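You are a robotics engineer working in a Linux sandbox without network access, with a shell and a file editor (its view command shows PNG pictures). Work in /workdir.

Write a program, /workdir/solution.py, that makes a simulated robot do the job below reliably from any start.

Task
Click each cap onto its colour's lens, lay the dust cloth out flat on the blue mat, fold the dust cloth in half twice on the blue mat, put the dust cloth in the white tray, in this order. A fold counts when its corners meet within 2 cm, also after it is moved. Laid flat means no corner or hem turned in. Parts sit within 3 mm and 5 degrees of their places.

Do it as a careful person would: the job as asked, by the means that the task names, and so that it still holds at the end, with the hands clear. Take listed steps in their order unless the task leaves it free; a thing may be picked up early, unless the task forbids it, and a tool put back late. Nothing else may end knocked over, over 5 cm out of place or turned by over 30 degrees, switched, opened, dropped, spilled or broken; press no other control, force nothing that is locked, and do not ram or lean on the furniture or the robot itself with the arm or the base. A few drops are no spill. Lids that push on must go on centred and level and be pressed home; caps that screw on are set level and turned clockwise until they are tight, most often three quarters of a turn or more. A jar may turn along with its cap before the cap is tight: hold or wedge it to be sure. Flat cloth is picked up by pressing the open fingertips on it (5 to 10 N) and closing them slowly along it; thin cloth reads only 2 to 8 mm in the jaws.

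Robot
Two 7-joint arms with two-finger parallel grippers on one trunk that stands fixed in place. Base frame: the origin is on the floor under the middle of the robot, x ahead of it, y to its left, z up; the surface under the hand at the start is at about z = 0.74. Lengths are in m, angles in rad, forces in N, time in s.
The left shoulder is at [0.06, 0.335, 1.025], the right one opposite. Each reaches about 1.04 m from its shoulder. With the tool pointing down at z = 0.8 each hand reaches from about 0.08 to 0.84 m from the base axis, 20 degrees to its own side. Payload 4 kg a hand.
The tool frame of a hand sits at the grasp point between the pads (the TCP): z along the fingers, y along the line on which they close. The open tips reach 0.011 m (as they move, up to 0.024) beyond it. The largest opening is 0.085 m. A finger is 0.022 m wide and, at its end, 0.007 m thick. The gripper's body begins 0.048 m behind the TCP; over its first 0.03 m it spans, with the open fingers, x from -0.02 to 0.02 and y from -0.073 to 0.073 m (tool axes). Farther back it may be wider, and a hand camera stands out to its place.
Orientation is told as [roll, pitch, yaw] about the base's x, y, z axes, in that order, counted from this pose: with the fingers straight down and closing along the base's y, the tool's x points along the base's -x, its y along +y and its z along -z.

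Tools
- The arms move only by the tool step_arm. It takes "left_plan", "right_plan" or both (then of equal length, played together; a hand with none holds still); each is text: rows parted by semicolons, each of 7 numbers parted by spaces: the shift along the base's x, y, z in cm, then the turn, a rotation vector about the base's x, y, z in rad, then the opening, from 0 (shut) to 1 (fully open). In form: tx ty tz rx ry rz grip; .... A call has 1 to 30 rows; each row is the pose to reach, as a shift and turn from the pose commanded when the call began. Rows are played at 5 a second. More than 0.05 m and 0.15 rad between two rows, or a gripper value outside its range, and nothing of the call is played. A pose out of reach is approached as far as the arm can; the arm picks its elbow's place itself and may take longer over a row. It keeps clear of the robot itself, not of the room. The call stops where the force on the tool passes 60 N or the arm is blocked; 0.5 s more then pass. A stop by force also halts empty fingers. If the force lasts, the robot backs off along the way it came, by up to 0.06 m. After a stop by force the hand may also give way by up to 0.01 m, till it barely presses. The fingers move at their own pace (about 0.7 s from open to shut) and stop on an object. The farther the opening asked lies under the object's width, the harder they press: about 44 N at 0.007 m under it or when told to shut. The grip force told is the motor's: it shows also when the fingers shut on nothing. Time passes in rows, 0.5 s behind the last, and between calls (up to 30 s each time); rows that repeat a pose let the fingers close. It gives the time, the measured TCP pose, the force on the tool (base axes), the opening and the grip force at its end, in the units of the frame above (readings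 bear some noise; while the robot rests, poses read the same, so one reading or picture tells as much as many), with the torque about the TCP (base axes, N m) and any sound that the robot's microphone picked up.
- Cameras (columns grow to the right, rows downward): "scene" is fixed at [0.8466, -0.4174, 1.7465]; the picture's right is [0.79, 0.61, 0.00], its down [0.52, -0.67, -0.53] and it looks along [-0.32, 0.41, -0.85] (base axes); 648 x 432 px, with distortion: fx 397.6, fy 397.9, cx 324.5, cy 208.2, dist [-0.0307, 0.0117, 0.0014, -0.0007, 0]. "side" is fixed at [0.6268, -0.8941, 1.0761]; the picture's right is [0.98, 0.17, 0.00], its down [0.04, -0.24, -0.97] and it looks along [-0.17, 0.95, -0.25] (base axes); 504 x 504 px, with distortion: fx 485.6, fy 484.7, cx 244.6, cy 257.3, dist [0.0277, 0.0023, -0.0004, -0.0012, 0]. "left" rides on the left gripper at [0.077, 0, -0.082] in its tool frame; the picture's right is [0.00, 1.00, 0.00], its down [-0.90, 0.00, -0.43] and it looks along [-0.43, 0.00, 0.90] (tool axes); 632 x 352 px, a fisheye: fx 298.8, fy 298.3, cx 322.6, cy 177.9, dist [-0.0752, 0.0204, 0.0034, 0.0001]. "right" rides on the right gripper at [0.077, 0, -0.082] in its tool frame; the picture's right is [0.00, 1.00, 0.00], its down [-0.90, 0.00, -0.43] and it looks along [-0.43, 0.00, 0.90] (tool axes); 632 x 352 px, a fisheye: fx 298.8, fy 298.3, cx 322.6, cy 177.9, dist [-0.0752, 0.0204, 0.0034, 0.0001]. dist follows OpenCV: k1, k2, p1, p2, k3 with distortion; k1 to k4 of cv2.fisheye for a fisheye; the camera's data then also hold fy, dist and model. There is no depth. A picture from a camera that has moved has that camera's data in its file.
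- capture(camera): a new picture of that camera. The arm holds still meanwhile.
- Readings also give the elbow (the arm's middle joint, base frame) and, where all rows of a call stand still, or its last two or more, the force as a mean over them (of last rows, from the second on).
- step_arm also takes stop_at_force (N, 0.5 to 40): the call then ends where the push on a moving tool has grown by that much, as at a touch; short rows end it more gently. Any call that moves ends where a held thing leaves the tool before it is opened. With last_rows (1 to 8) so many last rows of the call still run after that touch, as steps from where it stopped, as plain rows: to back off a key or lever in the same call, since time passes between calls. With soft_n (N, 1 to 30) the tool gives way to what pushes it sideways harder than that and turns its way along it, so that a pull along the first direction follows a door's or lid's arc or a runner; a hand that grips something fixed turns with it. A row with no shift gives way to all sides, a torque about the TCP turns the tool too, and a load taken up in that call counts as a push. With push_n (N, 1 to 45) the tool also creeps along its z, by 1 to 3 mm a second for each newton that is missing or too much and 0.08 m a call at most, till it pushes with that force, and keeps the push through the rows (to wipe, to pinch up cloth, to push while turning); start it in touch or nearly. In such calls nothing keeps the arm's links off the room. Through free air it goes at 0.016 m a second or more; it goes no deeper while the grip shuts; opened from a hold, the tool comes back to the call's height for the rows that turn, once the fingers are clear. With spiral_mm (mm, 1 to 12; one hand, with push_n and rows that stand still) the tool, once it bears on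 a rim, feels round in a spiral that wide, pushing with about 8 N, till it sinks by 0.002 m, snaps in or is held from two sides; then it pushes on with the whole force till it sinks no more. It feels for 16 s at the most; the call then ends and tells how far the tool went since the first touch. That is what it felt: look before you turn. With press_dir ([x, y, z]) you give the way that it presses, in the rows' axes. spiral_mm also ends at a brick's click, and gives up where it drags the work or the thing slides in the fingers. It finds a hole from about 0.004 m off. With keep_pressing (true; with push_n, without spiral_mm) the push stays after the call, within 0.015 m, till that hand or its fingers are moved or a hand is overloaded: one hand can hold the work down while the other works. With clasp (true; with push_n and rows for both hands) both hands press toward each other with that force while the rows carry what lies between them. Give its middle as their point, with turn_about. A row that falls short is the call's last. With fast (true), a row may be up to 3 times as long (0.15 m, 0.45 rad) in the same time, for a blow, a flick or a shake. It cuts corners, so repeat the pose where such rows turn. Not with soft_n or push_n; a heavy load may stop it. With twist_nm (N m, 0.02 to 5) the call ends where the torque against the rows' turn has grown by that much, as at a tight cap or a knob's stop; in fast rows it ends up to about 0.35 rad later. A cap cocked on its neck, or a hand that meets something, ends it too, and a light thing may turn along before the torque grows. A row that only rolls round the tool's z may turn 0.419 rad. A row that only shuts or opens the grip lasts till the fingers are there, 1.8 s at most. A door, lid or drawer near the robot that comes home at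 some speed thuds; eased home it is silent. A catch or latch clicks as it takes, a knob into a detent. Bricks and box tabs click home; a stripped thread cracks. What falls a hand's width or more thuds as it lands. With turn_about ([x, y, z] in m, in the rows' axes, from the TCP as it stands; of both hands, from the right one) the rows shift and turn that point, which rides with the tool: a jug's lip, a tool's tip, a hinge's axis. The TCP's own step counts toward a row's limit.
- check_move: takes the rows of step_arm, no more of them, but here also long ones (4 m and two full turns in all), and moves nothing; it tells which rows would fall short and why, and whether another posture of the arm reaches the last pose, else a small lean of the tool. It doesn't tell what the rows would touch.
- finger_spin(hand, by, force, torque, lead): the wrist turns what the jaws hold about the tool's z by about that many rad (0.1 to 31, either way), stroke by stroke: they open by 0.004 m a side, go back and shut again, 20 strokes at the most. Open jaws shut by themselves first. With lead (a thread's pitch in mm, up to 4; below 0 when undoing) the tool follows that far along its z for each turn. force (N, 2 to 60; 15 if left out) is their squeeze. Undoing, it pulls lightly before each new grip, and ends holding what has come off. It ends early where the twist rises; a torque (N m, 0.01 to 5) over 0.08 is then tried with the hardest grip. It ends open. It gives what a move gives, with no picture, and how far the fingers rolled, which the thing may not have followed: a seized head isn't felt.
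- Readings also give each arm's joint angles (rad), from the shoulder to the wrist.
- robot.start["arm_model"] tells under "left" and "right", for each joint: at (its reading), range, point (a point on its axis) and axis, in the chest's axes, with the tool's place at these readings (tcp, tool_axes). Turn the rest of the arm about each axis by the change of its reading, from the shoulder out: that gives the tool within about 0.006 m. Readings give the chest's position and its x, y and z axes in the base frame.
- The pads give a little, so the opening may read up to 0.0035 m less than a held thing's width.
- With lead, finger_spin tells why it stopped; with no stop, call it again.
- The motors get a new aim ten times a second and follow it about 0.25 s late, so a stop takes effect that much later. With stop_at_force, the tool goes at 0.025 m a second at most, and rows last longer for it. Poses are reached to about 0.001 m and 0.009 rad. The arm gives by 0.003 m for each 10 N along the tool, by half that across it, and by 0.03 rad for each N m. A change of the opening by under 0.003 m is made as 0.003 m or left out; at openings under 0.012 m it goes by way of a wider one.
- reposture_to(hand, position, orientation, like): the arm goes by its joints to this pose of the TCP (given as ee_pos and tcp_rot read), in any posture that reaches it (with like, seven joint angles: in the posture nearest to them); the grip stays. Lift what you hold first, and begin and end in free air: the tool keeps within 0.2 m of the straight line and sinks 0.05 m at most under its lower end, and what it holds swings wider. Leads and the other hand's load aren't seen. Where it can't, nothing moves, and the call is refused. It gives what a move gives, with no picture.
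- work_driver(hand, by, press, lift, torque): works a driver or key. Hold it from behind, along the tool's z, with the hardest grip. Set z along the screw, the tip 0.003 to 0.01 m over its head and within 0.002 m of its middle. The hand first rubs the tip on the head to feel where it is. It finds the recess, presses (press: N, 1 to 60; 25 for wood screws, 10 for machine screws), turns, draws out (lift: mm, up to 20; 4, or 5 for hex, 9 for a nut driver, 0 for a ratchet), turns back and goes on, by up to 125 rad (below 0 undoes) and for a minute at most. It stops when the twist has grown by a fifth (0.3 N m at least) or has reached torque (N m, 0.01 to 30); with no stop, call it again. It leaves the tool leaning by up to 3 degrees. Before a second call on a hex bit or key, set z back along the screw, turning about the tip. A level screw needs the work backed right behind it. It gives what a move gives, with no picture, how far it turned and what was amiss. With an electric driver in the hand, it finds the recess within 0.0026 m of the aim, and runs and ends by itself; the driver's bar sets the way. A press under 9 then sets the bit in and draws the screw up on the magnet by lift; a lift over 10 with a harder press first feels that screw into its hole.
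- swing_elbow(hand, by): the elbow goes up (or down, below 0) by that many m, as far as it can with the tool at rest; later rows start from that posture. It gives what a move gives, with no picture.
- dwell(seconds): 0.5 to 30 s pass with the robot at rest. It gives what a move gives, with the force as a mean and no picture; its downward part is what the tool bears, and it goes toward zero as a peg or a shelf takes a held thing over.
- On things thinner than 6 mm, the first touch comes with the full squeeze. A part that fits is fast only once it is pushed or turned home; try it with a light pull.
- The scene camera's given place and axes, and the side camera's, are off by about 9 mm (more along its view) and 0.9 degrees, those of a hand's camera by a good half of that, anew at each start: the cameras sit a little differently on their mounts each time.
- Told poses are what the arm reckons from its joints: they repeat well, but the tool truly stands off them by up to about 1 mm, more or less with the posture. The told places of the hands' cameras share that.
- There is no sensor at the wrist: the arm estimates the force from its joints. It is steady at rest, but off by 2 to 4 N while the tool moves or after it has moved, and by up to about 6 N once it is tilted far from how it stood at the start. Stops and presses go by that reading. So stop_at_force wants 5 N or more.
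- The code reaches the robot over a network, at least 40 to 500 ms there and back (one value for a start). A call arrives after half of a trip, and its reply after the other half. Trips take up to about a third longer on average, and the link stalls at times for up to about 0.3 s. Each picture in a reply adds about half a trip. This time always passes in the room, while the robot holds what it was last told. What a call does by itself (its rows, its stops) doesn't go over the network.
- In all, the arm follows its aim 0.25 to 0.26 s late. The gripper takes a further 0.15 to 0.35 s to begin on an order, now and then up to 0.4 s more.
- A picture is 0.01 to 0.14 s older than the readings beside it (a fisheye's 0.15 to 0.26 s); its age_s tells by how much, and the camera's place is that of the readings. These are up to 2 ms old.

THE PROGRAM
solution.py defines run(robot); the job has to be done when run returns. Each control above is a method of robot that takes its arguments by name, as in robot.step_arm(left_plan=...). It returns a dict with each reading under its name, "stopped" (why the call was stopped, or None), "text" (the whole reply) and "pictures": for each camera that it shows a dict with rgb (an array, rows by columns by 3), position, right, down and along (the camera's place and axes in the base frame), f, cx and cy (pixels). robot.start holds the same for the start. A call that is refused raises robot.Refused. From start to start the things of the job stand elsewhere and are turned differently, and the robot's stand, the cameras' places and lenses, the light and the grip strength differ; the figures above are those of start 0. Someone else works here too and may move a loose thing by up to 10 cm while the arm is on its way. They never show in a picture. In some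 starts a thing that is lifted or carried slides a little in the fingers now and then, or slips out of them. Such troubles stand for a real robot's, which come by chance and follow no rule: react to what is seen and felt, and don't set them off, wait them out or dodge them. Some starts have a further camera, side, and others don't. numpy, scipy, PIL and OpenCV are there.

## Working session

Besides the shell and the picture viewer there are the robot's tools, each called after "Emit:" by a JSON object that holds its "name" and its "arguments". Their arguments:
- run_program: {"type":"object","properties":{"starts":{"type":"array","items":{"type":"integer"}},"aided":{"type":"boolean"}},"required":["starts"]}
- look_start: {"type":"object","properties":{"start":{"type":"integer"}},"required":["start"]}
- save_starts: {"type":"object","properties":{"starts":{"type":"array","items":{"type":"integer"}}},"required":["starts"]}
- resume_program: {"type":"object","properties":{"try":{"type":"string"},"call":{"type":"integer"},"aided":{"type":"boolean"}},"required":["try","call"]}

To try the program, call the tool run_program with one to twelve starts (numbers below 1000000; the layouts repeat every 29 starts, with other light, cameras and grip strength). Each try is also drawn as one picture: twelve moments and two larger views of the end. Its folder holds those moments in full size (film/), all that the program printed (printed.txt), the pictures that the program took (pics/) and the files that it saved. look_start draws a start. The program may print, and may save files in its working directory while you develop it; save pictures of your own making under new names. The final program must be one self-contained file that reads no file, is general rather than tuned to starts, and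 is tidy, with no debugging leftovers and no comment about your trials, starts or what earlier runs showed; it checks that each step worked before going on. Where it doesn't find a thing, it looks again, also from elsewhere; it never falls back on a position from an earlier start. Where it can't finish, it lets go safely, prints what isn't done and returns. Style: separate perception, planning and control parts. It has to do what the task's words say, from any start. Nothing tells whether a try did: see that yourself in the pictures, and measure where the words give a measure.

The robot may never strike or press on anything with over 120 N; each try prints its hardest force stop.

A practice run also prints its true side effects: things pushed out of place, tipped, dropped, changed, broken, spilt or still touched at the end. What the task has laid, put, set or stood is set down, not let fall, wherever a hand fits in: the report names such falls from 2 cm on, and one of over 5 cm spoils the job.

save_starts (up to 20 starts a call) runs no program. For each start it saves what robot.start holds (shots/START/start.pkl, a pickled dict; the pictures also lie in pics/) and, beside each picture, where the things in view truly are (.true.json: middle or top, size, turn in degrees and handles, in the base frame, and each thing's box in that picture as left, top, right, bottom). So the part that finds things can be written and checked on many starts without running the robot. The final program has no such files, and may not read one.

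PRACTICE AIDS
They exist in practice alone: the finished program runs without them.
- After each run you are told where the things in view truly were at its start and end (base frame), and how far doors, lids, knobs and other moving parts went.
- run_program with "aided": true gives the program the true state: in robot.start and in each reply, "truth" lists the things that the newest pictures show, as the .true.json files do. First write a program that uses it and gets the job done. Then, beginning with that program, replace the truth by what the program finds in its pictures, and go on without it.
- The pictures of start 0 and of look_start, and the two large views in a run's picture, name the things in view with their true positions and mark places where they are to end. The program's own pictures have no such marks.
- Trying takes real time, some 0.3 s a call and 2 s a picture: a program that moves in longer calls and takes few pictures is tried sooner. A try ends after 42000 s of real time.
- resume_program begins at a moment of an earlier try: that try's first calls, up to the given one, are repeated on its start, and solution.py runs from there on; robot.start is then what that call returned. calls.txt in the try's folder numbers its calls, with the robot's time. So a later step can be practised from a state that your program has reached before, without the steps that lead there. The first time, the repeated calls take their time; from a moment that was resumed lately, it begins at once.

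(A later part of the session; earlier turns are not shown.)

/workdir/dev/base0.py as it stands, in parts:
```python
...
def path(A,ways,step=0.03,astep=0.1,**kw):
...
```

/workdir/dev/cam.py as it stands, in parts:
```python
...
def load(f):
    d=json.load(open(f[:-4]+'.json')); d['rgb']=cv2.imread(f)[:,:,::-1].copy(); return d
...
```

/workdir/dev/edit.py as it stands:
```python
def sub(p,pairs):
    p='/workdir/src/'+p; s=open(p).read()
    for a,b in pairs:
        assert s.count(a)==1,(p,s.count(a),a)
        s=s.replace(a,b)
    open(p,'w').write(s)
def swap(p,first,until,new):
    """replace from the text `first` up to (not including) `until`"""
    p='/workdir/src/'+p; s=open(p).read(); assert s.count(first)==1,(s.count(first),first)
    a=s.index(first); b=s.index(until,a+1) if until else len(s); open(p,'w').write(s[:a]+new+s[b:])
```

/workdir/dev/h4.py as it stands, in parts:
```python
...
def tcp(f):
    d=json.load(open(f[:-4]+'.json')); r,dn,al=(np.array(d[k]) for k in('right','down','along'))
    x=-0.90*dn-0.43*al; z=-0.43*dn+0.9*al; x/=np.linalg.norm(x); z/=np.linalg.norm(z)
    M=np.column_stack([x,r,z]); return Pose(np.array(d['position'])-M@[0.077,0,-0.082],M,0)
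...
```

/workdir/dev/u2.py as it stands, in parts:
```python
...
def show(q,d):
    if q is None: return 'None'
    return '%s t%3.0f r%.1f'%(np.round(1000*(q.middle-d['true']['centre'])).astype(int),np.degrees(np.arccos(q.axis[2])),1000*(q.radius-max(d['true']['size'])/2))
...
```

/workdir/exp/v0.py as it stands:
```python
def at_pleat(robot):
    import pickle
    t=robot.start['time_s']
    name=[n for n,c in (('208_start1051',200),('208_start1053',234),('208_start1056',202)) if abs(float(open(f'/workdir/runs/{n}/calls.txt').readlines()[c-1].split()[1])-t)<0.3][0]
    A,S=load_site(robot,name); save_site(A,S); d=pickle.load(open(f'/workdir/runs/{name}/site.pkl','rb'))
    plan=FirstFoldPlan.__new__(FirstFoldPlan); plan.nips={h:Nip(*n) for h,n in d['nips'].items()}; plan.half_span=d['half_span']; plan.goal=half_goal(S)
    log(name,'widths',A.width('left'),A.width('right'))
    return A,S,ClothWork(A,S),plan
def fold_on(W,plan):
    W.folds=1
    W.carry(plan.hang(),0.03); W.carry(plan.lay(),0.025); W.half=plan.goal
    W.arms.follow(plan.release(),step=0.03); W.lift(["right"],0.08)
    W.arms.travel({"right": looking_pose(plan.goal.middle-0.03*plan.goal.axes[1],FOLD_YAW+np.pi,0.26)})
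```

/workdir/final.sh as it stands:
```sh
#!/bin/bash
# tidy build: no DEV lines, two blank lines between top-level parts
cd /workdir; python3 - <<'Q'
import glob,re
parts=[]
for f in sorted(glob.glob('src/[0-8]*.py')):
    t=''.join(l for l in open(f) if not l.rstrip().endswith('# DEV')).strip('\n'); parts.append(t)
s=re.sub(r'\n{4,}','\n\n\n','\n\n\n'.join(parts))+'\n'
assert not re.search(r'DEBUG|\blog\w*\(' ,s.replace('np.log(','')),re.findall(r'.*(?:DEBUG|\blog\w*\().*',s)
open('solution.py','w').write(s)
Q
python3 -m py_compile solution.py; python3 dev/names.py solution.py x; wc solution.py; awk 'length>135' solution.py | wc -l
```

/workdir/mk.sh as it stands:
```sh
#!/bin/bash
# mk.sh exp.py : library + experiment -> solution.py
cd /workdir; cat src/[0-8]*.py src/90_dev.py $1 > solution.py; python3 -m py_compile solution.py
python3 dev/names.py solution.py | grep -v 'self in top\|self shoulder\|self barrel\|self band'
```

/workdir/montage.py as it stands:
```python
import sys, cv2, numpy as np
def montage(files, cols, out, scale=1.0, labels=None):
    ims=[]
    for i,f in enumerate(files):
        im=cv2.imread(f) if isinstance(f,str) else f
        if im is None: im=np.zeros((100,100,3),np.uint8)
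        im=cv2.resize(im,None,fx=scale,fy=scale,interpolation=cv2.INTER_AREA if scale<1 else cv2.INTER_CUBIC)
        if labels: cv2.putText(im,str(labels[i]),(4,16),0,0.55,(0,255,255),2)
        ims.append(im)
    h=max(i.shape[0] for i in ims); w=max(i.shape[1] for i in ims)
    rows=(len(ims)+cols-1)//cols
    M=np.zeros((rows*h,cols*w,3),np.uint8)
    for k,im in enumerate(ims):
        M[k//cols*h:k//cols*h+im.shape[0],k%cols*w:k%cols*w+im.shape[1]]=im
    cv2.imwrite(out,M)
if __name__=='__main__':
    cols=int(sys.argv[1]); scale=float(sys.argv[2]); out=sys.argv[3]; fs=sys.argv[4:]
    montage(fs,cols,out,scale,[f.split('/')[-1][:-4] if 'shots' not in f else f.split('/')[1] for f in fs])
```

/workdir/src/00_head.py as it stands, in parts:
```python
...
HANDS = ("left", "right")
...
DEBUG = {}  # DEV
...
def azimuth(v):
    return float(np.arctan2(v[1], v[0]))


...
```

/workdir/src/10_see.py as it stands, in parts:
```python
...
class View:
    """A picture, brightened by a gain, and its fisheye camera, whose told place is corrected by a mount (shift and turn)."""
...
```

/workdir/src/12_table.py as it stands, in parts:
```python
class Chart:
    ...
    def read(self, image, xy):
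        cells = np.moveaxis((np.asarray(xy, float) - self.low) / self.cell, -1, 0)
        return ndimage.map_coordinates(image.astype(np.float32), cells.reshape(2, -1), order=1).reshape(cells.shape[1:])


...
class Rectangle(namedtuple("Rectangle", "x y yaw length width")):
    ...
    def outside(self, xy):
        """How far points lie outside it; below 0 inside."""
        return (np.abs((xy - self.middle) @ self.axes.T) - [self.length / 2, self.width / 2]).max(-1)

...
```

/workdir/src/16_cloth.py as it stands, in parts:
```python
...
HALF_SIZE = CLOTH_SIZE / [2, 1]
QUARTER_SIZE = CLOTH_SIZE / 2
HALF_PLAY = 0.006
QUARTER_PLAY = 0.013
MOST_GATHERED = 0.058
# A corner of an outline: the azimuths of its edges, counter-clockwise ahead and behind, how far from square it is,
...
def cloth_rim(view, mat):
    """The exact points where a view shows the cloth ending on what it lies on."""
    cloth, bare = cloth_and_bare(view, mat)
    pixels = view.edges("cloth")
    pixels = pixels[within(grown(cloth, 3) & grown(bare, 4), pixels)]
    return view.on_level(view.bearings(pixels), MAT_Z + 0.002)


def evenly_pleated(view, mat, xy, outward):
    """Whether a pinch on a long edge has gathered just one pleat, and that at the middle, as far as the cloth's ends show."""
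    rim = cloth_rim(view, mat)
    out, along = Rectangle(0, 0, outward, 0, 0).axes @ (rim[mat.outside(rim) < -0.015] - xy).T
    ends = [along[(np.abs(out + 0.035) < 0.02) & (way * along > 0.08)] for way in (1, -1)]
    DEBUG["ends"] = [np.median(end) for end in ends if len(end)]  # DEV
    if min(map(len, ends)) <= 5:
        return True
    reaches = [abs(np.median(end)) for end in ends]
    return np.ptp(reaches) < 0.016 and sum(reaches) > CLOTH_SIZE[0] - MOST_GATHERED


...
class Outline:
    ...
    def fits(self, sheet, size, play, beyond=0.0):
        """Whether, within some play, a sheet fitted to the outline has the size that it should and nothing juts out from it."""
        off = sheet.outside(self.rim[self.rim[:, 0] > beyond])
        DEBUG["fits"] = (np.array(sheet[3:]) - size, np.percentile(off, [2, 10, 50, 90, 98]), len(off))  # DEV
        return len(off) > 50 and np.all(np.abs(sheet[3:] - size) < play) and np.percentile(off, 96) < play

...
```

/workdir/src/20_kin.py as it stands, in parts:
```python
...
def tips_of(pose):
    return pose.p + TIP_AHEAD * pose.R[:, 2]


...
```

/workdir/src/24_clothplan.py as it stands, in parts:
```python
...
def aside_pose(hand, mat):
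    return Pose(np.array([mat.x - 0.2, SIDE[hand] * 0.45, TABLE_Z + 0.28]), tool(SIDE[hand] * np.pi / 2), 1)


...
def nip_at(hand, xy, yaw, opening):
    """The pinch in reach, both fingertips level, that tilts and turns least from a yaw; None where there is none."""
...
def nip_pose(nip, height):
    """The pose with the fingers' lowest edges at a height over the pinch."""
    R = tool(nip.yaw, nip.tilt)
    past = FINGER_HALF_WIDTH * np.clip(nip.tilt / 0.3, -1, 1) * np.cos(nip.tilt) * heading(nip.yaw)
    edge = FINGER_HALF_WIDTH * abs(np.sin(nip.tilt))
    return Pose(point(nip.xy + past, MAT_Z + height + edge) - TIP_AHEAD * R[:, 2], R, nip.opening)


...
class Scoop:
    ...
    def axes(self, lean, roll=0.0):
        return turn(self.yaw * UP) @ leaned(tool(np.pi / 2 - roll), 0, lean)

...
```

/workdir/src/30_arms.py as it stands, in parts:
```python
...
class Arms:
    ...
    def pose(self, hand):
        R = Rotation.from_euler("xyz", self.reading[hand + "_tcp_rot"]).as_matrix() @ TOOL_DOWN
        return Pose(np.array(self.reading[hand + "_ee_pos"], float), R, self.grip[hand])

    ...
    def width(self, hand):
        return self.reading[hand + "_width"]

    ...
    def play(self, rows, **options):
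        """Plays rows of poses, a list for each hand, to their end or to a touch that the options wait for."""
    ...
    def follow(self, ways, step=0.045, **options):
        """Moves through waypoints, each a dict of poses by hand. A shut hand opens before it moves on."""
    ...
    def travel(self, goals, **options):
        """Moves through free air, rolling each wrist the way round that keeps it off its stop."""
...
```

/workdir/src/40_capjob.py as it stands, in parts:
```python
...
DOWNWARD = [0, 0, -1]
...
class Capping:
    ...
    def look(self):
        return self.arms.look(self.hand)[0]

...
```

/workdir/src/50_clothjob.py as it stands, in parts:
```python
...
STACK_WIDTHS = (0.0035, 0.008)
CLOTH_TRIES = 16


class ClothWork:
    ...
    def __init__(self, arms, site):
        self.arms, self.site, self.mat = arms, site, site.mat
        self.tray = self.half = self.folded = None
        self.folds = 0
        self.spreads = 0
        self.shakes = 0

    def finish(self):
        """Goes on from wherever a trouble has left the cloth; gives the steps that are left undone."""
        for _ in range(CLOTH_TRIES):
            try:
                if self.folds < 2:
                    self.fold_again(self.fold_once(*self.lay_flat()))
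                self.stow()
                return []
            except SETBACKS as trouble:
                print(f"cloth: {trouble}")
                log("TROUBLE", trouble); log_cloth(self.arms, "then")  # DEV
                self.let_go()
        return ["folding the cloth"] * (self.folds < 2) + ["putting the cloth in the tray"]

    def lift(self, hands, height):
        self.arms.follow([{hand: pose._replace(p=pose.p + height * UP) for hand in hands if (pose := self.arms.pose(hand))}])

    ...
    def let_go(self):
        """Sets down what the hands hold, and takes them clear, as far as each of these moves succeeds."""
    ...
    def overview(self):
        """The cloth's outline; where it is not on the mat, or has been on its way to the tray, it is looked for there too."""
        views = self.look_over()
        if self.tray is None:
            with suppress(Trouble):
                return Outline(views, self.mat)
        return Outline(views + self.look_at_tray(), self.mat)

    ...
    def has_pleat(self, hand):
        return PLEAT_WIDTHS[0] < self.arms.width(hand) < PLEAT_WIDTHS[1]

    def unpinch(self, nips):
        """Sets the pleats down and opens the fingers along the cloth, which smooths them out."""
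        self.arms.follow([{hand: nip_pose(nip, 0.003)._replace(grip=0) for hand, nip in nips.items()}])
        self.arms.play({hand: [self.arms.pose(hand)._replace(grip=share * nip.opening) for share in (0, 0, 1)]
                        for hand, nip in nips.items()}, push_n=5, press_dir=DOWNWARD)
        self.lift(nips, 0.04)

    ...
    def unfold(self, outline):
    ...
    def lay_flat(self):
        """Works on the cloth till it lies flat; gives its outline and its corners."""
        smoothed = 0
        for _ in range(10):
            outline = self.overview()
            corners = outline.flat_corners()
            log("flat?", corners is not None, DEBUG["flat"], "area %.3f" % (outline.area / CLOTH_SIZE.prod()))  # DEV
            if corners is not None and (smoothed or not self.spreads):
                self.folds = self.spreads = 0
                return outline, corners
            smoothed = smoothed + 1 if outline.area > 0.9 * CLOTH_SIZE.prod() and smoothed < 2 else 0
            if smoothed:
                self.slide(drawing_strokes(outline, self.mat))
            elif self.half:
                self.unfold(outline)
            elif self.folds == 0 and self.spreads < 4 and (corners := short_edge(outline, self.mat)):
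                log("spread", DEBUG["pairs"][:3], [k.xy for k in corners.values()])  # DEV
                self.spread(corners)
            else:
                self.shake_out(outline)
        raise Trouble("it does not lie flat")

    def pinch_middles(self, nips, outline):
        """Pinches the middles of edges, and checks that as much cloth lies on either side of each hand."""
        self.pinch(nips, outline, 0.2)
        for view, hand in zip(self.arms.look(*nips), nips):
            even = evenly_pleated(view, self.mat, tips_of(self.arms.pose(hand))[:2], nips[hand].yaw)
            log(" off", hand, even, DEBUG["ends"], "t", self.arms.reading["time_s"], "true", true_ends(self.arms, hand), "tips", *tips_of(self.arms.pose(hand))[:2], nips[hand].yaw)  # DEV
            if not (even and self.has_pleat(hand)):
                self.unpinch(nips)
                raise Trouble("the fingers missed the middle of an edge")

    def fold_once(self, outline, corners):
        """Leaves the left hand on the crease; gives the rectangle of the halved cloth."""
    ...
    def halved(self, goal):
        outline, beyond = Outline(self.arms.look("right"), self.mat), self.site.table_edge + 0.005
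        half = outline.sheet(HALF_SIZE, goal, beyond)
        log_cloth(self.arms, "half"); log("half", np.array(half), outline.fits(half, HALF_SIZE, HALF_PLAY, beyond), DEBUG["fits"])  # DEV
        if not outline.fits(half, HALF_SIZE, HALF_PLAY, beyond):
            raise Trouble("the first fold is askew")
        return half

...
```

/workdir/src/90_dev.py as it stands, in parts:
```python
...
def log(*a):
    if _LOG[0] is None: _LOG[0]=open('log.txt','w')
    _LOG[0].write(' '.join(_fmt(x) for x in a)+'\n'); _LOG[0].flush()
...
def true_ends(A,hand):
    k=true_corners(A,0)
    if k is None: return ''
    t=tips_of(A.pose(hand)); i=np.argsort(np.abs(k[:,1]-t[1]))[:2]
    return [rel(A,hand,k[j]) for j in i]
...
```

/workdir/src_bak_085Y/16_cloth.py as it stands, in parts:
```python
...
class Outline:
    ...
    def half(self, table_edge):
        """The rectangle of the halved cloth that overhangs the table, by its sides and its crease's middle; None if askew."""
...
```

```bash
cd /workdir; cat $(ls -d runs/209*)/log.txt | cut -c1-220
```

```text
208_start1053 widths 0.0020 0.0023
 CLOTH half t374 [506 -183 746] [398 91 732] 21:28 30:19 open 0.52 top 0.762
half [537 -0.7 387 197 302] True ([-1.6 3.9] [-2.3 -1.2 0.3 7.1 8.2] 505)
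  half corners [-97 -157] [-94 137] [-74 157] [-99 -138]
straighten 380.3000 [0.574, 0.452, -0.759, 2.232, -1.325, -0.913, -0.75]
 scoop overhang 0.0313 (r c2 w2.3 [-23 0.3 -7.9])
  seen ([-25 -27] [-26 -28]) [-25 28] [-7.5 -96] [22 -82] [-23 11.4]
  seen ([9.2 0.2] [-5.0 0.4]) [4.2 14.3] [-5.3 -48] [19.5 -25] [3.3 -3.7]
 CLOTH overview t418 [437 -143 741] [460 -163 758] 10:35 20:10 21:32 30:17 31:26 32:17 open 0.27 top 0.771
  released [2.6 16.5] [-15.5 -8.0] [5.8 14.8] [3.9 -0.4]
tray left [581 330 -18.4 265 215] 1.0000 None
folded [519 -57 1513 206 149] area 1.046 True ([6.9 0.2] [-8.8 -4.5 -0.1 1.9 5.7] 637)
   stow [23 -19.6] [1.9 3.0] [17.0 0.3] max 35 w85.0
in tray 0.3880
   before [-18.6 -24] [3.1 -1.8] [1.0 -17.0] max 35 w85.0
   drawn [-23 -22] [-7.1 -0.1] [-0.4 -17.3] max 35 w59.3
  at [17.2 -2.1] [-5.8 -24] [10.1 -2.1] [16.8 -19.3]
  z [-12.0 -16.0 6.0 -13.0]
 scoop overhang 0.0233 (l c3 w4.3 [-12.2 1.9 -9.7])
   scooped [-12.4 -25] [3.1 -0.5] [6.0 -19.3] max 34 w4.3
  STEP t=460.2  (left joints [-0.332, 0.148, -0.279, 1.923, -0.03, 0.476, 1.679]) l [0.5677, 0.3525, 1.0373] F[1.7, -0.2, 0.6] w0.0039
tray left [581 330 -18.3 265 215] 0.8333 None
tray left [581 329 -18.3 265 215] 1.0000 None
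folded [572 324 35 204 150] area 1.044 True ([5.3 1.2] [-5.0 -2.1 0.1 5.1 8.5] 500)
   stow [-15.5 -25] [8.1 -2.9] [3.3 -17.9] max 33 w85.0
in tray -0.0095
```

```bash
cd /workdir && cat > dev/h8.py <<'EOF'
exec(open('/workdir/dev/h4.py').read().split('for r in R')[0])
import warnings; warnings.simplefilter('ignore')
rows=[];names=[]
for r in R:
    mat=Rectangle(*r['mat']); F=[]
    for h in HANDS:
        f=r['f'][h][-1]; v=View(load(f),r['m'][h],r['g'][h]); P=tcp(f); xy=tips_of(P)[:2]; yaw=azimuth(P.R[:,1])-np.pi/2
        rim=cloth_rim(v,mat); out,along=Rectangle(0,0,yaw,0,0).axes@(rim[mat.outside(rim)<-0.015]-xy).T
        evenly_pleated(v,mat,xy,yaw); e=DEBUG['ends']
        o=np.array([[np.median(out[(w*along>a)&(w*along<b)&(np.abs(out-0.02)<0.035)]) for w in(1,-1)] for a,b in((0.02,0.06),(0.1,0.15))])
        F.append([o[0,0]-o[0,1],o[1,0]-o[1,1],o[0].mean(),o[1].mean(),np.sum(e)])
    F=1000*np.array(F); rows.append([r['p96'],*F[:,0],F[:,0].mean(),F[:,1].mean(),*F[:,2],F[:,2].sum(),F[0,2]-F[1,2],F[0,3]-F[1,3],F[:,4].sum()]); names.append(r['name'][-4:])
rows=np.array(rows); good=rows[:,0]<5
print('      p96 stepL stepR shearN shearF outL outR outSum outDiffN outDiffF reachSum')
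fm=lambda x:' '.join('%6.1f'%v for v in x)
for k in (0,1,2): print('lo%d '%k,fm(np.sort(rows[good],0)[k]))
print('med ',fm(np.median(rows[good],0)))
for k in (3,2,1): print('hi%d '%k,fm(np.sort(rows[good],0)[-k]))
for n,x in zip(names,rows):
    if x[0]>5 or n in('1022','1024','1034','1056'): print(n,fm(x))
EOF
python3 dev/h8.py; python3 - <<'EOF'
import cv2,numpy as np
R='/workdir/runs/208_start'
ims=[cv2.resize(cv2.imread(R+f)[90:300,170:470],None,fx=1.35,fy=1.35) for f in('1051/pics/232_left.png','1051/pics/238_left.png','1051/pics/233_right.png','1051/pics/239_right.png','1050/pics/242_left.png','1050/pics/248_left.png','1050/pics/243_right.png','1050/pics/249_right.png')]
cv2.imwrite('/tmp/pl.png',np.vstack([np.hstack(ims[:4]),np.hstack(ims[4:])]))
EOF
for s in 1051:198 1053:232 1056:200; do sed -n "$((${s#*:}-1)),${s#*:}p" runs/208_start${s%:*}/calls.txt | tr '\n' '|'; echo; done
```

```text
      p96 stepL stepR shearN shearF outL outR outSum outDiffN outDiffF reachSum
lo0     1.8   -9.0   -3.8   -6.4    0.0    8.9   14.2   23.7  -10.1  -17.4   -6.5
lo1     1.9   -0.8    5.5    4.1    0.1    9.8   14.4   27.7   -8.3  -16.1   -4.2
lo2     1.9    0.2    6.5    4.2    0.6   10.1   14.7   27.8   -7.7  -15.1   -4.1
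med     2.8    2.3    8.8    5.7    3.2   13.0   16.9   29.9   -4.1  -11.0    1.1
hi3     3.7    7.2   11.6    9.2    7.7   16.1   19.8   34.4    0.5   -5.1    5.5
hi2     3.7   11.1   11.6   10.4    8.7   16.4   20.0   34.4    1.2   -4.9    6.1
hi1     4.0   13.3   11.6   10.9   10.6   17.5   20.6   34.8    2.2   -4.5    9.0
1022    2.9    6.8   11.6    9.2   10.6   14.4   17.3   31.7   -2.9   -4.9   -1.8
1024    2.2   11.1    9.8   10.4    8.7   10.4   17.4   27.8   -6.9   -9.2   -1.9
1034    3.1   13.3    8.5   10.9    7.7    8.9   14.8   23.7   -5.8  -11.9    1.0
1051    7.2    6.3    8.8    7.6    8.0   18.3    9.4   27.8    8.9    5.1   -3.0
1053    7.8   17.0   12.0   14.5   12.6    7.7   18.1   25.8  -10.4  -13.7  -13.5
1056    6.7   19.0   13.7   16.3   19.1   12.6   12.8   25.3   -0.2   -5.5  -20.2
1056    3.0   -9.0   -3.8   -6.4    0.1   12.1   16.7   28.9   -4.6  -16.1    9.0
197 381.4 s capture|198 388.4 s step_arm|
231 349.1 s capture|232 355.6 s step_arm|
199 308.1 s capture|200 314.5 s step_arm|
```

View /tmp/pl.png

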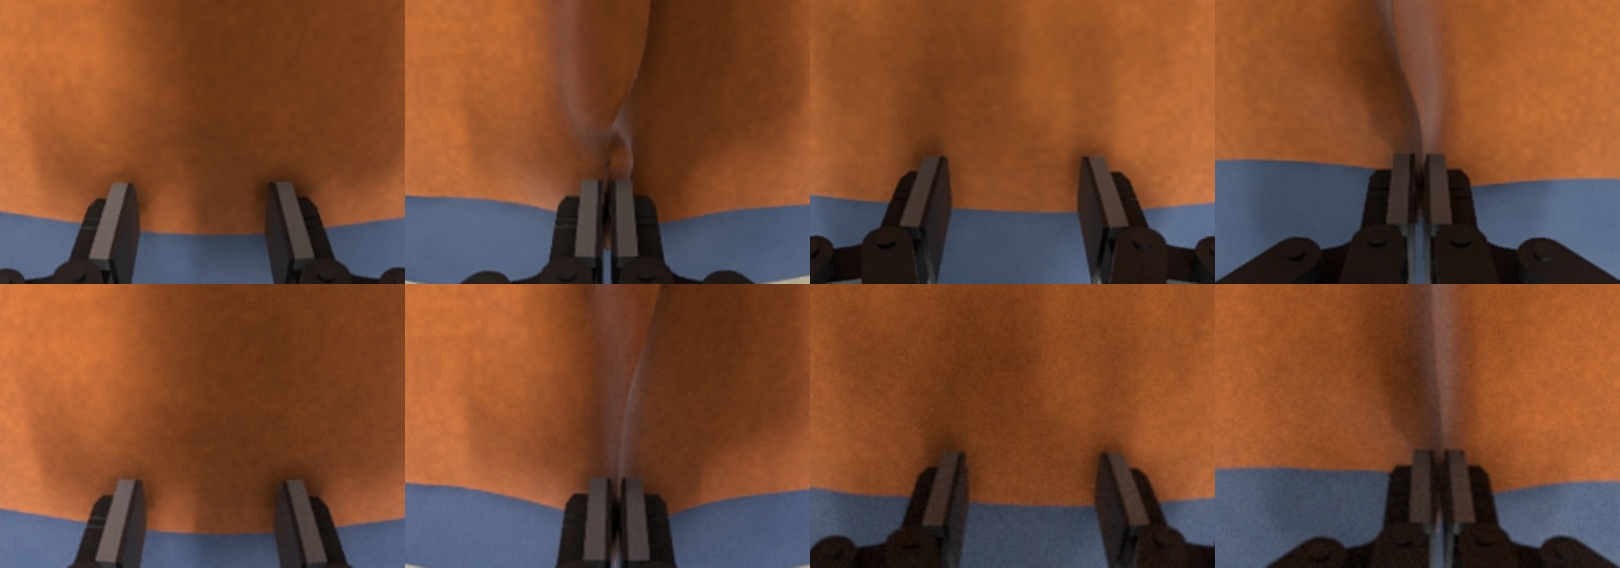

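```bash
cd /workdir && cat >> dev/h8.py <<'EOF'
print()
for k,(a,b) in enumerate(((5,1),(6,2))):
    mn=rows[:,a]-np.abs(rows[:,b])/2; print(HANDS[k],[(names[i],round(mn[i],1)) for i in np.argsort(mn)[:10]],np.median(mn))
EOF
python3 dev/h8.py | tail -3; sed -n 1,75p src/00_head.py
```

```text
left [('1053', np.float64(-0.8)), ('1034', np.float64(2.3)), ('1056', np.float64(3.1)), ('1024', np.float64(4.9)), ('1033', np.float64(6.8)), ('1056', np.float64(7.7)), ('1048', np.float64(8.7)), ('1038', np.float64(9.1)), ('1028', np.float64(9.2)), ('1045', np.float64(9.4))] 11.511042258906496
right [('1051', np.float64(5.0)), ('1056', np.float64(5.9)), ('1054', np.float64(8.9)), ('1026', np.float64(9.7)), ('1037', np.float64(10.1)), ('1052', np.float64(10.4)), ('1040', np.float64(10.5)), ('1034', np.float64(10.5)), ('1020', np.float64(10.6)), ('1050', np.float64(11.2))] 12.447799539209404
"""Caps the lenses, spreads the dust cloth, folds it twice and puts it in the tray."""
import re
from collections import namedtuple
from contextlib import suppress
from functools import partial
from itertools import product

import cv2
import numpy as np
from scipy import ndimage
from scipy.spatial.transform import Rotation

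HANDS = ("left", "right")
SIDE = {"left": 1, "right": -1}
UP = np.array([0.0, 0.0, 1.0])
TABLE_Z = 0.74
MAT_Z = 0.742

DEBUG = {}  # DEV
Pose = namedtuple("Pose", "p R grip")


class Trouble(Exception):
    """A step did not go as planned."""


# A picture that shows too little ends a step as well, by leaving a measurement without data.
SETBACKS = (Trouble, ValueError, LookupError)


def unit(v):
    v = np.asarray(v, float)
    return v / np.linalg.norm(v)


def heading(angle):
    return np.array([np.cos(angle), np.sin(angle)])


def azimuth(v):
    return float(np.arctan2(v[1], v[0]))


def wrap(angle, period=2 * np.pi):
    return (angle + period / 2) % period - period / 2


def point(xy, z):
    return np.array([xy[0], xy[1], z], float)


def turn(vector):
    return Rotation.from_rotvec(vector).as_matrix()


def turn_between(first, second):
    return Rotation.from_matrix(second @ first.T).as_rotvec()


def fit(errors, guess, spread, tolerances):
    """Least squares that ignores outliers; each value is expected within its spread of the guess."""
    guess, spread = np.array(guess, float), np.array(spread, float)
    values = guess.copy()
    for tolerance in tolerances:
        error = errors(values)
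        slopes = np.column_stack([(errors(values + step) - error) * 100 for step in np.diag(spread) / 100])
        weighted = slopes.T * (0.1 * tolerance ** 2 / (tolerance ** 2 + error ** 2) ** 2)
        values -= spread * np.linalg.solve(weighted @ slopes + np.eye(len(values)),
                                           weighted @ error + (values - guess) / spread)
    return values


def narrowing(first, last, steps=12):
    return [*np.geomspace(first, last, steps), last, last]
```

```bash
cd /workdir && python3 - <<'EOF'
import sys; sys.path.insert(0,'dev')
from edit import sub
sub('src/16_cloth.py',[('''def evenly_pleated(view, mat, xy, outward):
    """Whether a pinch on a long edge has gathered just one pleat, and that at the middle, as far as the cloth's ends show."""
    rim = cloth_rim(view, mat)
    out, along = Rectangle(0, 0, outward, 0, 0).axes @ (rim[mat.outside(rim) < -0.015] - xy).T
''','''def evenly_pleated(view, mat, xy, outward, least_margin):
    """Whether a pinch on a long edge has gathered just one pleat, at the middle and square, as far as the cloth's rim shows.

    A slanting pleat draws the edge in on one side of the fingers, and would shift one half of the cloth against the other.
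    """
    rim = cloth_rim(view, mat)
    out, along = Rectangle(0, 0, outward, 0, 0).axes @ (rim[mat.outside(rim) < -0.015] - xy).T
    margins = [out[(np.abs(way * along - 0.04) < 0.02) & (np.abs(out - 0.02) < 0.035)] for way in (1, -1)]
    DEBUG["margins"] = np.array([np.median(margin) for margin in margins if len(margin)]); DEBUG["ends"] = None  # DEV
    if any(len(margin) > 5 and np.median(margin) < least_margin for margin in margins):
        return False
''')])
sub('src/50_clothjob.py',[('''            even = evenly_pleated(view, self.mat, tips_of(self.arms.pose(hand))[:2], nips[hand].yaw)
            log(" off", hand, even, DEBUG["ends"], "t", self.arms.reading["time_s"], "true", true_ends(self.arms, hand), "tips", *tips_of(self.arms.pose(hand))[:2], nips[hand].yaw)  # DEV
            if not (even and self.has_pleat(hand)):
''','''            even = evenly_pleated(view, self.mat, tips_of(self.arms.pose(hand))[:2], nips[hand].yaw, self.least_margin)
            log(" off", hand, even, DEBUG["ends"], DEBUG["margins"], self.arms.width(hand))  # DEV
            if not (even and self.has_pleat(hand)):
                self.least_margin -= 0.0007
'''),('''        self.shakes = 0

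''','''        self.shakes = 0
        self.least_margin = LEAST_MARGIN

'''),('''CLOTH_TRIES = 16
''','''LEAST_MARGIN = 0.0065
CLOTH_TRIES = 16
''')])
EOF
cat exp/v0.py > exp/v2.py; cat >> exp/v2.py <<'EOF'
def run(robot):
    t0=_time.time()
    A,S,W,plan=at_pleat(robot)
    W.unpinch(plan.nips); W.let_go()
    for _ in range(3):
        try: half=W.fold_once(*W.lay_flat()); break
        except Trouble as e:
            log('TROUBLE',e)
            if 'missed' not in str(e): return
            W.let_go()
    log('real',_time.time()-t0)
    W.let_go(); outline=W.overview(); half=W.half
    A.travel({'left':aside_pose('left',S.mat)})
    for side,opening,force in ((-0.09,0.25,9),(-0.03,0.33,9),(0.03,0.25,4),(-0.06,0.33,4),(0,0.45,4),(-0.11,0.18,6)):
        nip=nip_at("right",half.middle+np.array([-0.06,side])@half.axes,half.yaw-np.pi/2,opening)
        A.travel({'right':nip_pose(nip,0.04)}); A.follow([{'right':nip_pose(nip,0.005)}])
        A.play({'right':[A.pose('right')._replace(grip=s*opening) for s in (1,1,0,0)]},push_n=force,press_dir=DOWNWARD); w=A.width('right')
        W.lift(['right'],0.025); log('try',side,opening,force,w,A.width('right'))
        A.look('right'); W.unpinch({'right':nip})
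    log('real',_time.time()-t0)
EOF
./mk.sh exp/v2.py | grep -v ATTR
```

```text
Traceback (most recent call last):
  File "<stdin>", line 3, in <module>
  File "/workdir/dev/edit.py", line 2, in sub
    p='/workdir/src/'+p; s=open(p).read()
                           ~~~~^^^
FileNotFoundError: [Errno 2] No such file or directory: '/workdir/src/src/16_cloth.py'
```

Emit:
{"name": "resume_program", "arguments": {"try": "208_start1053", "call": 234, "aided": true}}

```text
start 1053: the program ran to its end; ended at 577 s after 135 calls; force stops 0; side effects: none; picture: runs/210_start1053/film.png
truly, at the start (base frame, m): purple lens cap middle [0.485, -0.581, 0.746], turned -110.0 degrees; red lens cap middle [0.679, -0.479, 0.746], turned 103.0 degrees; yellow lens cap middle [0.658, -0.418, 0.746], turned -49.0 degrees; green lens cap middle [0.75, -0.443, 0.746], turned 30.0 degrees; blue lens cap middle [0.543, -0.479, 0.746], turned -11.0 degrees; dust cloth middle [0.638, -0.034, 0.751], its own corners [[0.515, -0.236, 0.743], [0.662, -0.167, 0.743], [0.77, 0.16, 0.762], [0.636, 0.094, 0.743]], 39% lying open; blue mat top [0.675, -0.06, 0.742], turned -90.0 degrees; white tray top [0.581, 0.329, 0.744], turned -91.0 degrees; chamber cover middle [0.58, -0.62, 0.757], turned -90.0 degrees; scrap tray middle [0.72, -0.62, 0.751], turned -90.0 degrees
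truly, at the end (base frame, m): purple lens cap middle [0.503, -0.37, 0.776], turned -52.0 degrees; red lens cap middle [0.555, -0.37, 0.782], turned 131.0 degrees; yellow lens cap middle [0.611, -0.37, 0.79], turned -36.0 degrees; green lens cap middle [0.67, -0.37, 0.778], turned 35.0 degrees; blue lens cap middle [0.733, -0.37, 0.786], turned 75.0 degrees; dust cloth middle [0.523, -0.006, 0.743], its own corners [[0.482, -0.185, 0.744], [0.403, 0.1, 0.711], [0.4, 0.103, 0.71], [0.477, -0.176, 0.745]], 52% lying open; blue mat top [0.675, -0.06, 0.742], turned -90.0 degrees; white tray top [0.581, 0.329, 0.744], turned -91.0 degrees; white tray middle [0.581, 0.329, 0.755], turned -91.0 degrees
```

```bash
cd /workdir; cat $(ls -d runs/210*)/log.txt | cut -c1-220; python3 montage.py 3 0.8 /tmp/pl.png $(ls runs/210*/pics/*_right.png | tail -6)
```

```text
208_start1053 widths 0.0020 0.0023
straighten 369.8000 [-0.986, 0.553, -1.138, 1.534, 0.508, 1.379, 1.377]
straighten 376.4000 [-0.983, 0.555, -1.141, 1.534, 0.511, 1.382, 1.375]
 CLOTH overview t381 [834 -170 743] [831 124 743] [496 148 743] [463 -149 743]  open 0.91 top 0.759
flat? False (0.22 0.23 0.16 0.20 [339 285] -0.0168) area 0.905
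 slide (([815 112] [63 15.1]) ([821 -155] [59 2.0]))
 CLOTH overview t398 [894 -167 743] [896 133 743] [499 140 743] [496 -157 743]  open 1.00 top 0.748
flat? True (0.31 0.21 0.18 0.18 [394 293] -0.0070) area 1.009
 pinch 0.000 ((l c2 w2.0 [-26 158 19.5]) (r c0 w2.7 [-23 176 18.1]))
 off left False (0.1634 -0.1727) t 414.7000 true ([-13.9 -175 18.9] [-27 158 19.6]) tips 0.6976 0.1240 1.5558
TROUBLE the fingers missed the middle of an edge
straighten 427.4000 [-0.983, 0.552, -1.133, 1.532, 0.503, 1.379, 1.379]
straighten 432.5000 [-0.988, 0.557, -1.141, 1.531, 0.506, 1.382, 1.381]
 CLOTH overview t436 [889 -163 743] [875 137 743] [533 151 743] [519 -146 743]  open 0.92 top 0.769
flat? False (0.12 0.24 - 0.22) area 0.903
 slide (([546 138] [-75 -4.5]) ([534 -132] [-62 -14.7]))
 CLOTH overview t453 [856 -164 743] [853 136 743] [458 142 743] [458 -155 743]  open 1.00 top 0.747
flat? True (0.14 0.25 0.00 0.15 [392 290] -0.0109) area 1.001
 pinch 0.000 ((l c2 w2.3 [-14.6 173 20]) (r c3 w2.3 [-24 -174 18.2]))
 off left True (0.1739 -0.1745) t 466.7000 true ([-12.8 -177 20] [-14.7 173 21]) tips 0.6548 0.1247 1.5556
 off right True (0.1718 -0.1782) t 466.7000 true ([-25 -175 18.6] [-25 178 20]) tips 0.6581 -0.1361 -1.5950
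 CLOTH half t483 [498 -178 745] [404 107 733] 21:4 30:9 open 0.52 top 0.770
half [534 0.0 389 198 304] True ([-1.0 5.7] [-2.7 -1.6 -0.0 1.5 2.4] 487)
real 310.4980
straighten 493.9000 [-0.981, 0.552, -1.127, 1.531, 0.499, 1.377, 1.388]
straighten 500.0000 [-0.979, 0.55, -1.127, 1.532, 0.501, 1.377, 1.384]
 CLOTH overview t504 [498 -178 745] [404 107 732] 21:4 30:9 open 0.53 top 0.760
  LEFT 1 1 0.0039 stopped in row 1 (right hand): the held thing left the tool; the commanded pose is now the
try -0.0900 0.2500 9 0.0000 0.0000
  LEFT 1 1 0.0048 stopped in row 1 (right hand): the held thing left the tool; the commanded pose is now the
try -0.0300 0.3300 9 0.0008 0.0008
try 0.0300 0.2500 4 0.0000 0.0000
try -0.0600 0.3300 4 0.0000 0.0000
try 0 0.4500 4 0.0000 0.0000
try -0.1100 0.1800 6 0.0000 0.0000
real 525.0369
```

```bash
cd /workdir && cat > dev/e1.py <<'EOF'
import sys; sys.path.insert(0,'dev')
from edit import sub
sub('16_cloth.py',[('''def evenly_pleated(view, mat, xy, outward):
    """Whether a pinch on a long edge has gathered just one pleat, and that at the middle, as far as the cloth's ends show."""
    rim = cloth_rim(view, mat)
    out, along = Rectangle(0, 0, outward, 0, 0).axes @ (rim[mat.outside(rim) < -0.015] - xy).T
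''','''def evenly_pleated(view, mat, xy, outward, least_margin):
    """Whether a pinch on a long edge has gathered just one pleat, at the middle and square, as far as the cloth's rim shows.

    A slanting pleat draws the edge in on one side of the fingers, and would shift one half of the cloth against the other.
    """
    rim = cloth_rim(view, mat)
    out, along = Rectangle(0, 0, outward, 0, 0).axes @ (rim[mat.outside(rim) < -0.015] - xy).T
    margins = [out[(np.abs(way * along - 0.04) < 0.02) & (np.abs(out - 0.02) < 0.035)] for way in (1, -1)]
    DEBUG["margins"] = np.array([np.median(margin) for margin in margins if len(margin)]); DEBUG["ends"] = None  # DEV
    if any(len(margin) > 5 and np.median(margin) < least_margin for margin in margins):
        return False
'''),('''HALF_PLAY = 0.006
''','''HALF_PLAY = 0.006
HALF_BULGE = np.array([0, 0.003])
''')])
sub('50_clothjob.py',[('''            even = evenly_pleated(view, self.mat, tips_of(self.arms.pose(hand))[:2], nips[hand].yaw)
            log(" off", hand, even, DEBUG["ends"], "t", self.arms.reading["time_s"], "true", true_ends(self.arms, hand), "tips", *tips_of(self.arms.pose(hand))[:2], nips[hand].yaw)  # DEV
            if not (even and self.has_pleat(hand)):
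''','''            even = evenly_pleated(view, self.mat, tips_of(self.arms.pose(hand))[:2], nips[hand].yaw, self.least_margin)
            log(" off", hand, even, DEBUG["ends"], DEBUG["margins"], self.arms.width(hand))  # DEV
            if not (even and self.has_pleat(hand)):
                self.least_margin -= 0.0007
'''),('''        self.shakes = 0

''','''        self.shakes = 0
        self.least_margin = LEAST_MARGIN
        self.deadline = arms.reading["time_s"] + CLOTH_SECONDS

    def overdue(self):
        return self.arms.reading["time_s"] > self.deadline

'''),('''CLOTH_TRIES = 16
''','''LEAST_MARGIN = 0.0065
CLOTH_TRIES = 16
CLOTH_SECONDS = 1000
'''),('''                self.let_go()
        return ["folding''','''                self.let_go()
                if self.folds < 2 and self.overdue():
                    break
        return ["folding'''),('''                self.unfold(outline)
            elif self.folds''','''                self.unfold(outline)
            elif self.overdue():
                break
            elif self.folds'''),
('''outline.fits(half, HALF_SIZE, HALF_PLAY, beyond), DEBUG''','''outline.fits(half, HALF_SIZE + HALF_BULGE, HALF_PLAY, beyond), DEBUG'''),
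('''if not outline.fits(half, HALF_SIZE, HALF_PLAY''','''if not outline.fits(half, HALF_SIZE + HALF_BULGE, HALF_PLAY''')])
EOF
python3 dev/e1.py; grep -h -A3 "askew" runs/18[0-7]*/log.txt runs/17*/log.txt 2>/dev/null | grep -c askew; for f in $(grep -l "TROUBLE.*\(askew\|forced\)" runs/1[6-8]*/log.txt); do echo $f $(awk '/TROUBLE.*(askew|forced)/{t=1} t==1&&/^ pinch/{print $0; t=2} t==2&&/^flat/{print $NF; t=3}' $f | cut -c1-40); done; grep -h -A8 "missed the middle" runs/*/log.txt | grep "^flat" | awk '{print $NF}' | sort -n | tr '\n' ' '
```

```text
6
runs/161_start1/log.txt
runs/178_start310/log.txt pinch 0.000 ((r c1 w2.4 [133 -28 49])) 0.751 pinch 0.000 ((r c3 w2.4 [-84 -59 19.4]) 0.227
runs/178_start311/log.txt pinch 0.000 ((r c2 w2.4 [127 -45 51])) 0.747
runs/178_start312/log.txt pinch 0.000 ((r c3 w2.0 [-122 -60 16.8] 0.713
runs/178_start313/log.txt pinch 0.000 ((r c2 w2.0 [126 -45 45])) 0.730 pinch 0.000 ((r c1 w2.4 [108 -40 53])) 0.750
runs/178_start314/log.txt pinch 0.000 ((r c2 w1.9 [125 -45 47])) 0.723
runs/178_start315/log.txt pinch 0.000 ((r c3 w0.0 [-135 -32 17.8] 0.524
runs/187_start310/log.txt pinch 0.000 ((r c2 w1.9 [123 -50 50])) 0.756
runs/187_start312/log.txt pinch 0.000 ((r c1 w2.8 [113 -43 55])) 0.231
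runs/187_start313/log.txt pinch 0.000 ((r c1 w3.2 [70 -54 79])) 0.262 pinch 0.000 ((r c1 w2.4 [100 -56 46])) 0.710
runs/187_start315/log.txt pinch 0.000 ((r c2 w2.0 [126 -47 41])) 0.723 pinch 0.000 ((r c1 w2.0 [108 -51 26])) 0.792
runs/187_start316/log.txt pinch 0.000 ((r c2 w2.4 [124 -45 50])) 0.732
runs/187_start317/log.txt pinch 0.000 ((r c1 w2.0 [113 -44 49])) 0.243
runs/187_start318/log.txt pinch 0.000 ((r c2 w2.0 [129 -47 43])) 0.738
runs/187_start319/log.txt pinch 0.000 ((r c2 w2.1 [125 -49 39])) 0.717
0.903 0.909 0.910 0.924 0.930 0.962 0.967 0.974 0.984 0.989 0.998 1.001 1.001 1.001 1.004 1.004 1.010 
```

```bash
cd /workdir && sed -i 's/outline.area > 0.9 \* CLOTH_SIZE/outline.area > 0.87 * CLOTH_SIZE/' src/50_clothjob.py && cat > dev/h9.py <<'EOF'
exec(open('/workdir/dev/h4.py').read().split('for r in R')[0])
for r in R:
    mat=Rectangle(*r['mat'])
    for h in HANDS:
        f=r['f'][h][-1]; v=View(load(f),r['m'][h],r['g'][h]); P=tcp(f)
        if not evenly_pleated(v,mat,tips_of(P)[:2],azimuth(P.R[:,1])-np.pi/2,LEAST_MARGIN): print(r['name'],r['p96'],h,DEBUG['margins'],DEBUG['ends'])
EOF
python3 dev/h9.py; ./final.sh | grep -v ATTR; diff dev/solution_208.py solution.py; cp solution.py dev/solution_211.py; rm -rf src_bak_211; cp -r src src_bak_211
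```

```text
189_start1024 2.2 left [0.01594107 0.00489021] None
189_start1034 3.1 left [0.01559169 0.00229157] None
208_start1051 7.2 right [0.01384973 0.00502705] None
208_start1053 7.8 left [ 0.01622196 -0.00079975] None
208_start1056 6.7 left [0.02203564 0.00308151] None
208_start1056 6.7 right [0.01962777 0.0059064 ] None
UNDEFINED self in top
unused ['__init__', 'run']
  2281  12800 109667 solution.py
0
559a560
> HALF_BULGE = np.array([0, 0.003])
587,588c588,592
< def evenly_pleated(view, mat, xy, outward):
<     """Whether a pinch on a long edge has gathered just one pleat, and that at the middle, as far as the cloth's ends show."""
---
> def evenly_pleated(view, mat, xy, outward, least_margin):
>     """Whether a pinch on a long edge has gathered just one pleat, at the middle and square, as far as the cloth's rim shows.
> 
>     A slanting pleat draws the edge in on one side of the fingers, and would shift one half of the cloth against the other.
>     """
590a595,597
>     margins = [out[(np.abs(way * along - 0.04) < 0.02) & (np.abs(out - 0.02) < 0.035)] for way in (1, -1)]
>     if any(len(margin) > 5 and np.median(margin) < least_margin for margin in margins):
>         return False
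1913a1921
> LEAST_MARGIN = 0.0065
1914a1923
> CLOTH_SECONDS = 1000
1925a1935,1939
>         self.least_margin = LEAST_MARGIN
>         self.deadline = arms.reading["time_s"] + CLOTH_SECONDS
> 
>     def overdue(self):
>         return self.arms.reading["time_s"] > self.deadline
1937a1952,1953
>                 if self.folds < 2 and self.overdue():
>                     break
2108c2124
<             smoothed = smoothed + 1 if outline.area > 0.9 * CLOTH_SIZE.prod() and smoothed < 2 else 0
---
>             smoothed = smoothed + 1 if outline.area > 0.87 * CLOTH_SIZE.prod() and smoothed < 2 else 0
2112a2129,2130
>             elif self.overdue():
>                 break
2123c2141
<             even = evenly_pleated(view, self.mat, tips_of(self.arms.pose(hand))[:2], nips[hand].yaw)
---
>             even = evenly_pleated(view, self.mat, tips_of(self.arms.pose(hand))[:2], nips[hand].yaw, self.least_margin)
2124a2143
>                 self.least_margin -= 0.0007
2144c2163
<         if not outline.fits(half, HALF_SIZE, HALF_PLAY, beyond):
---
>         if not outline.fits(half, HALF_SIZE + HALF_BULGE, HALF_PLAY, beyond):
```

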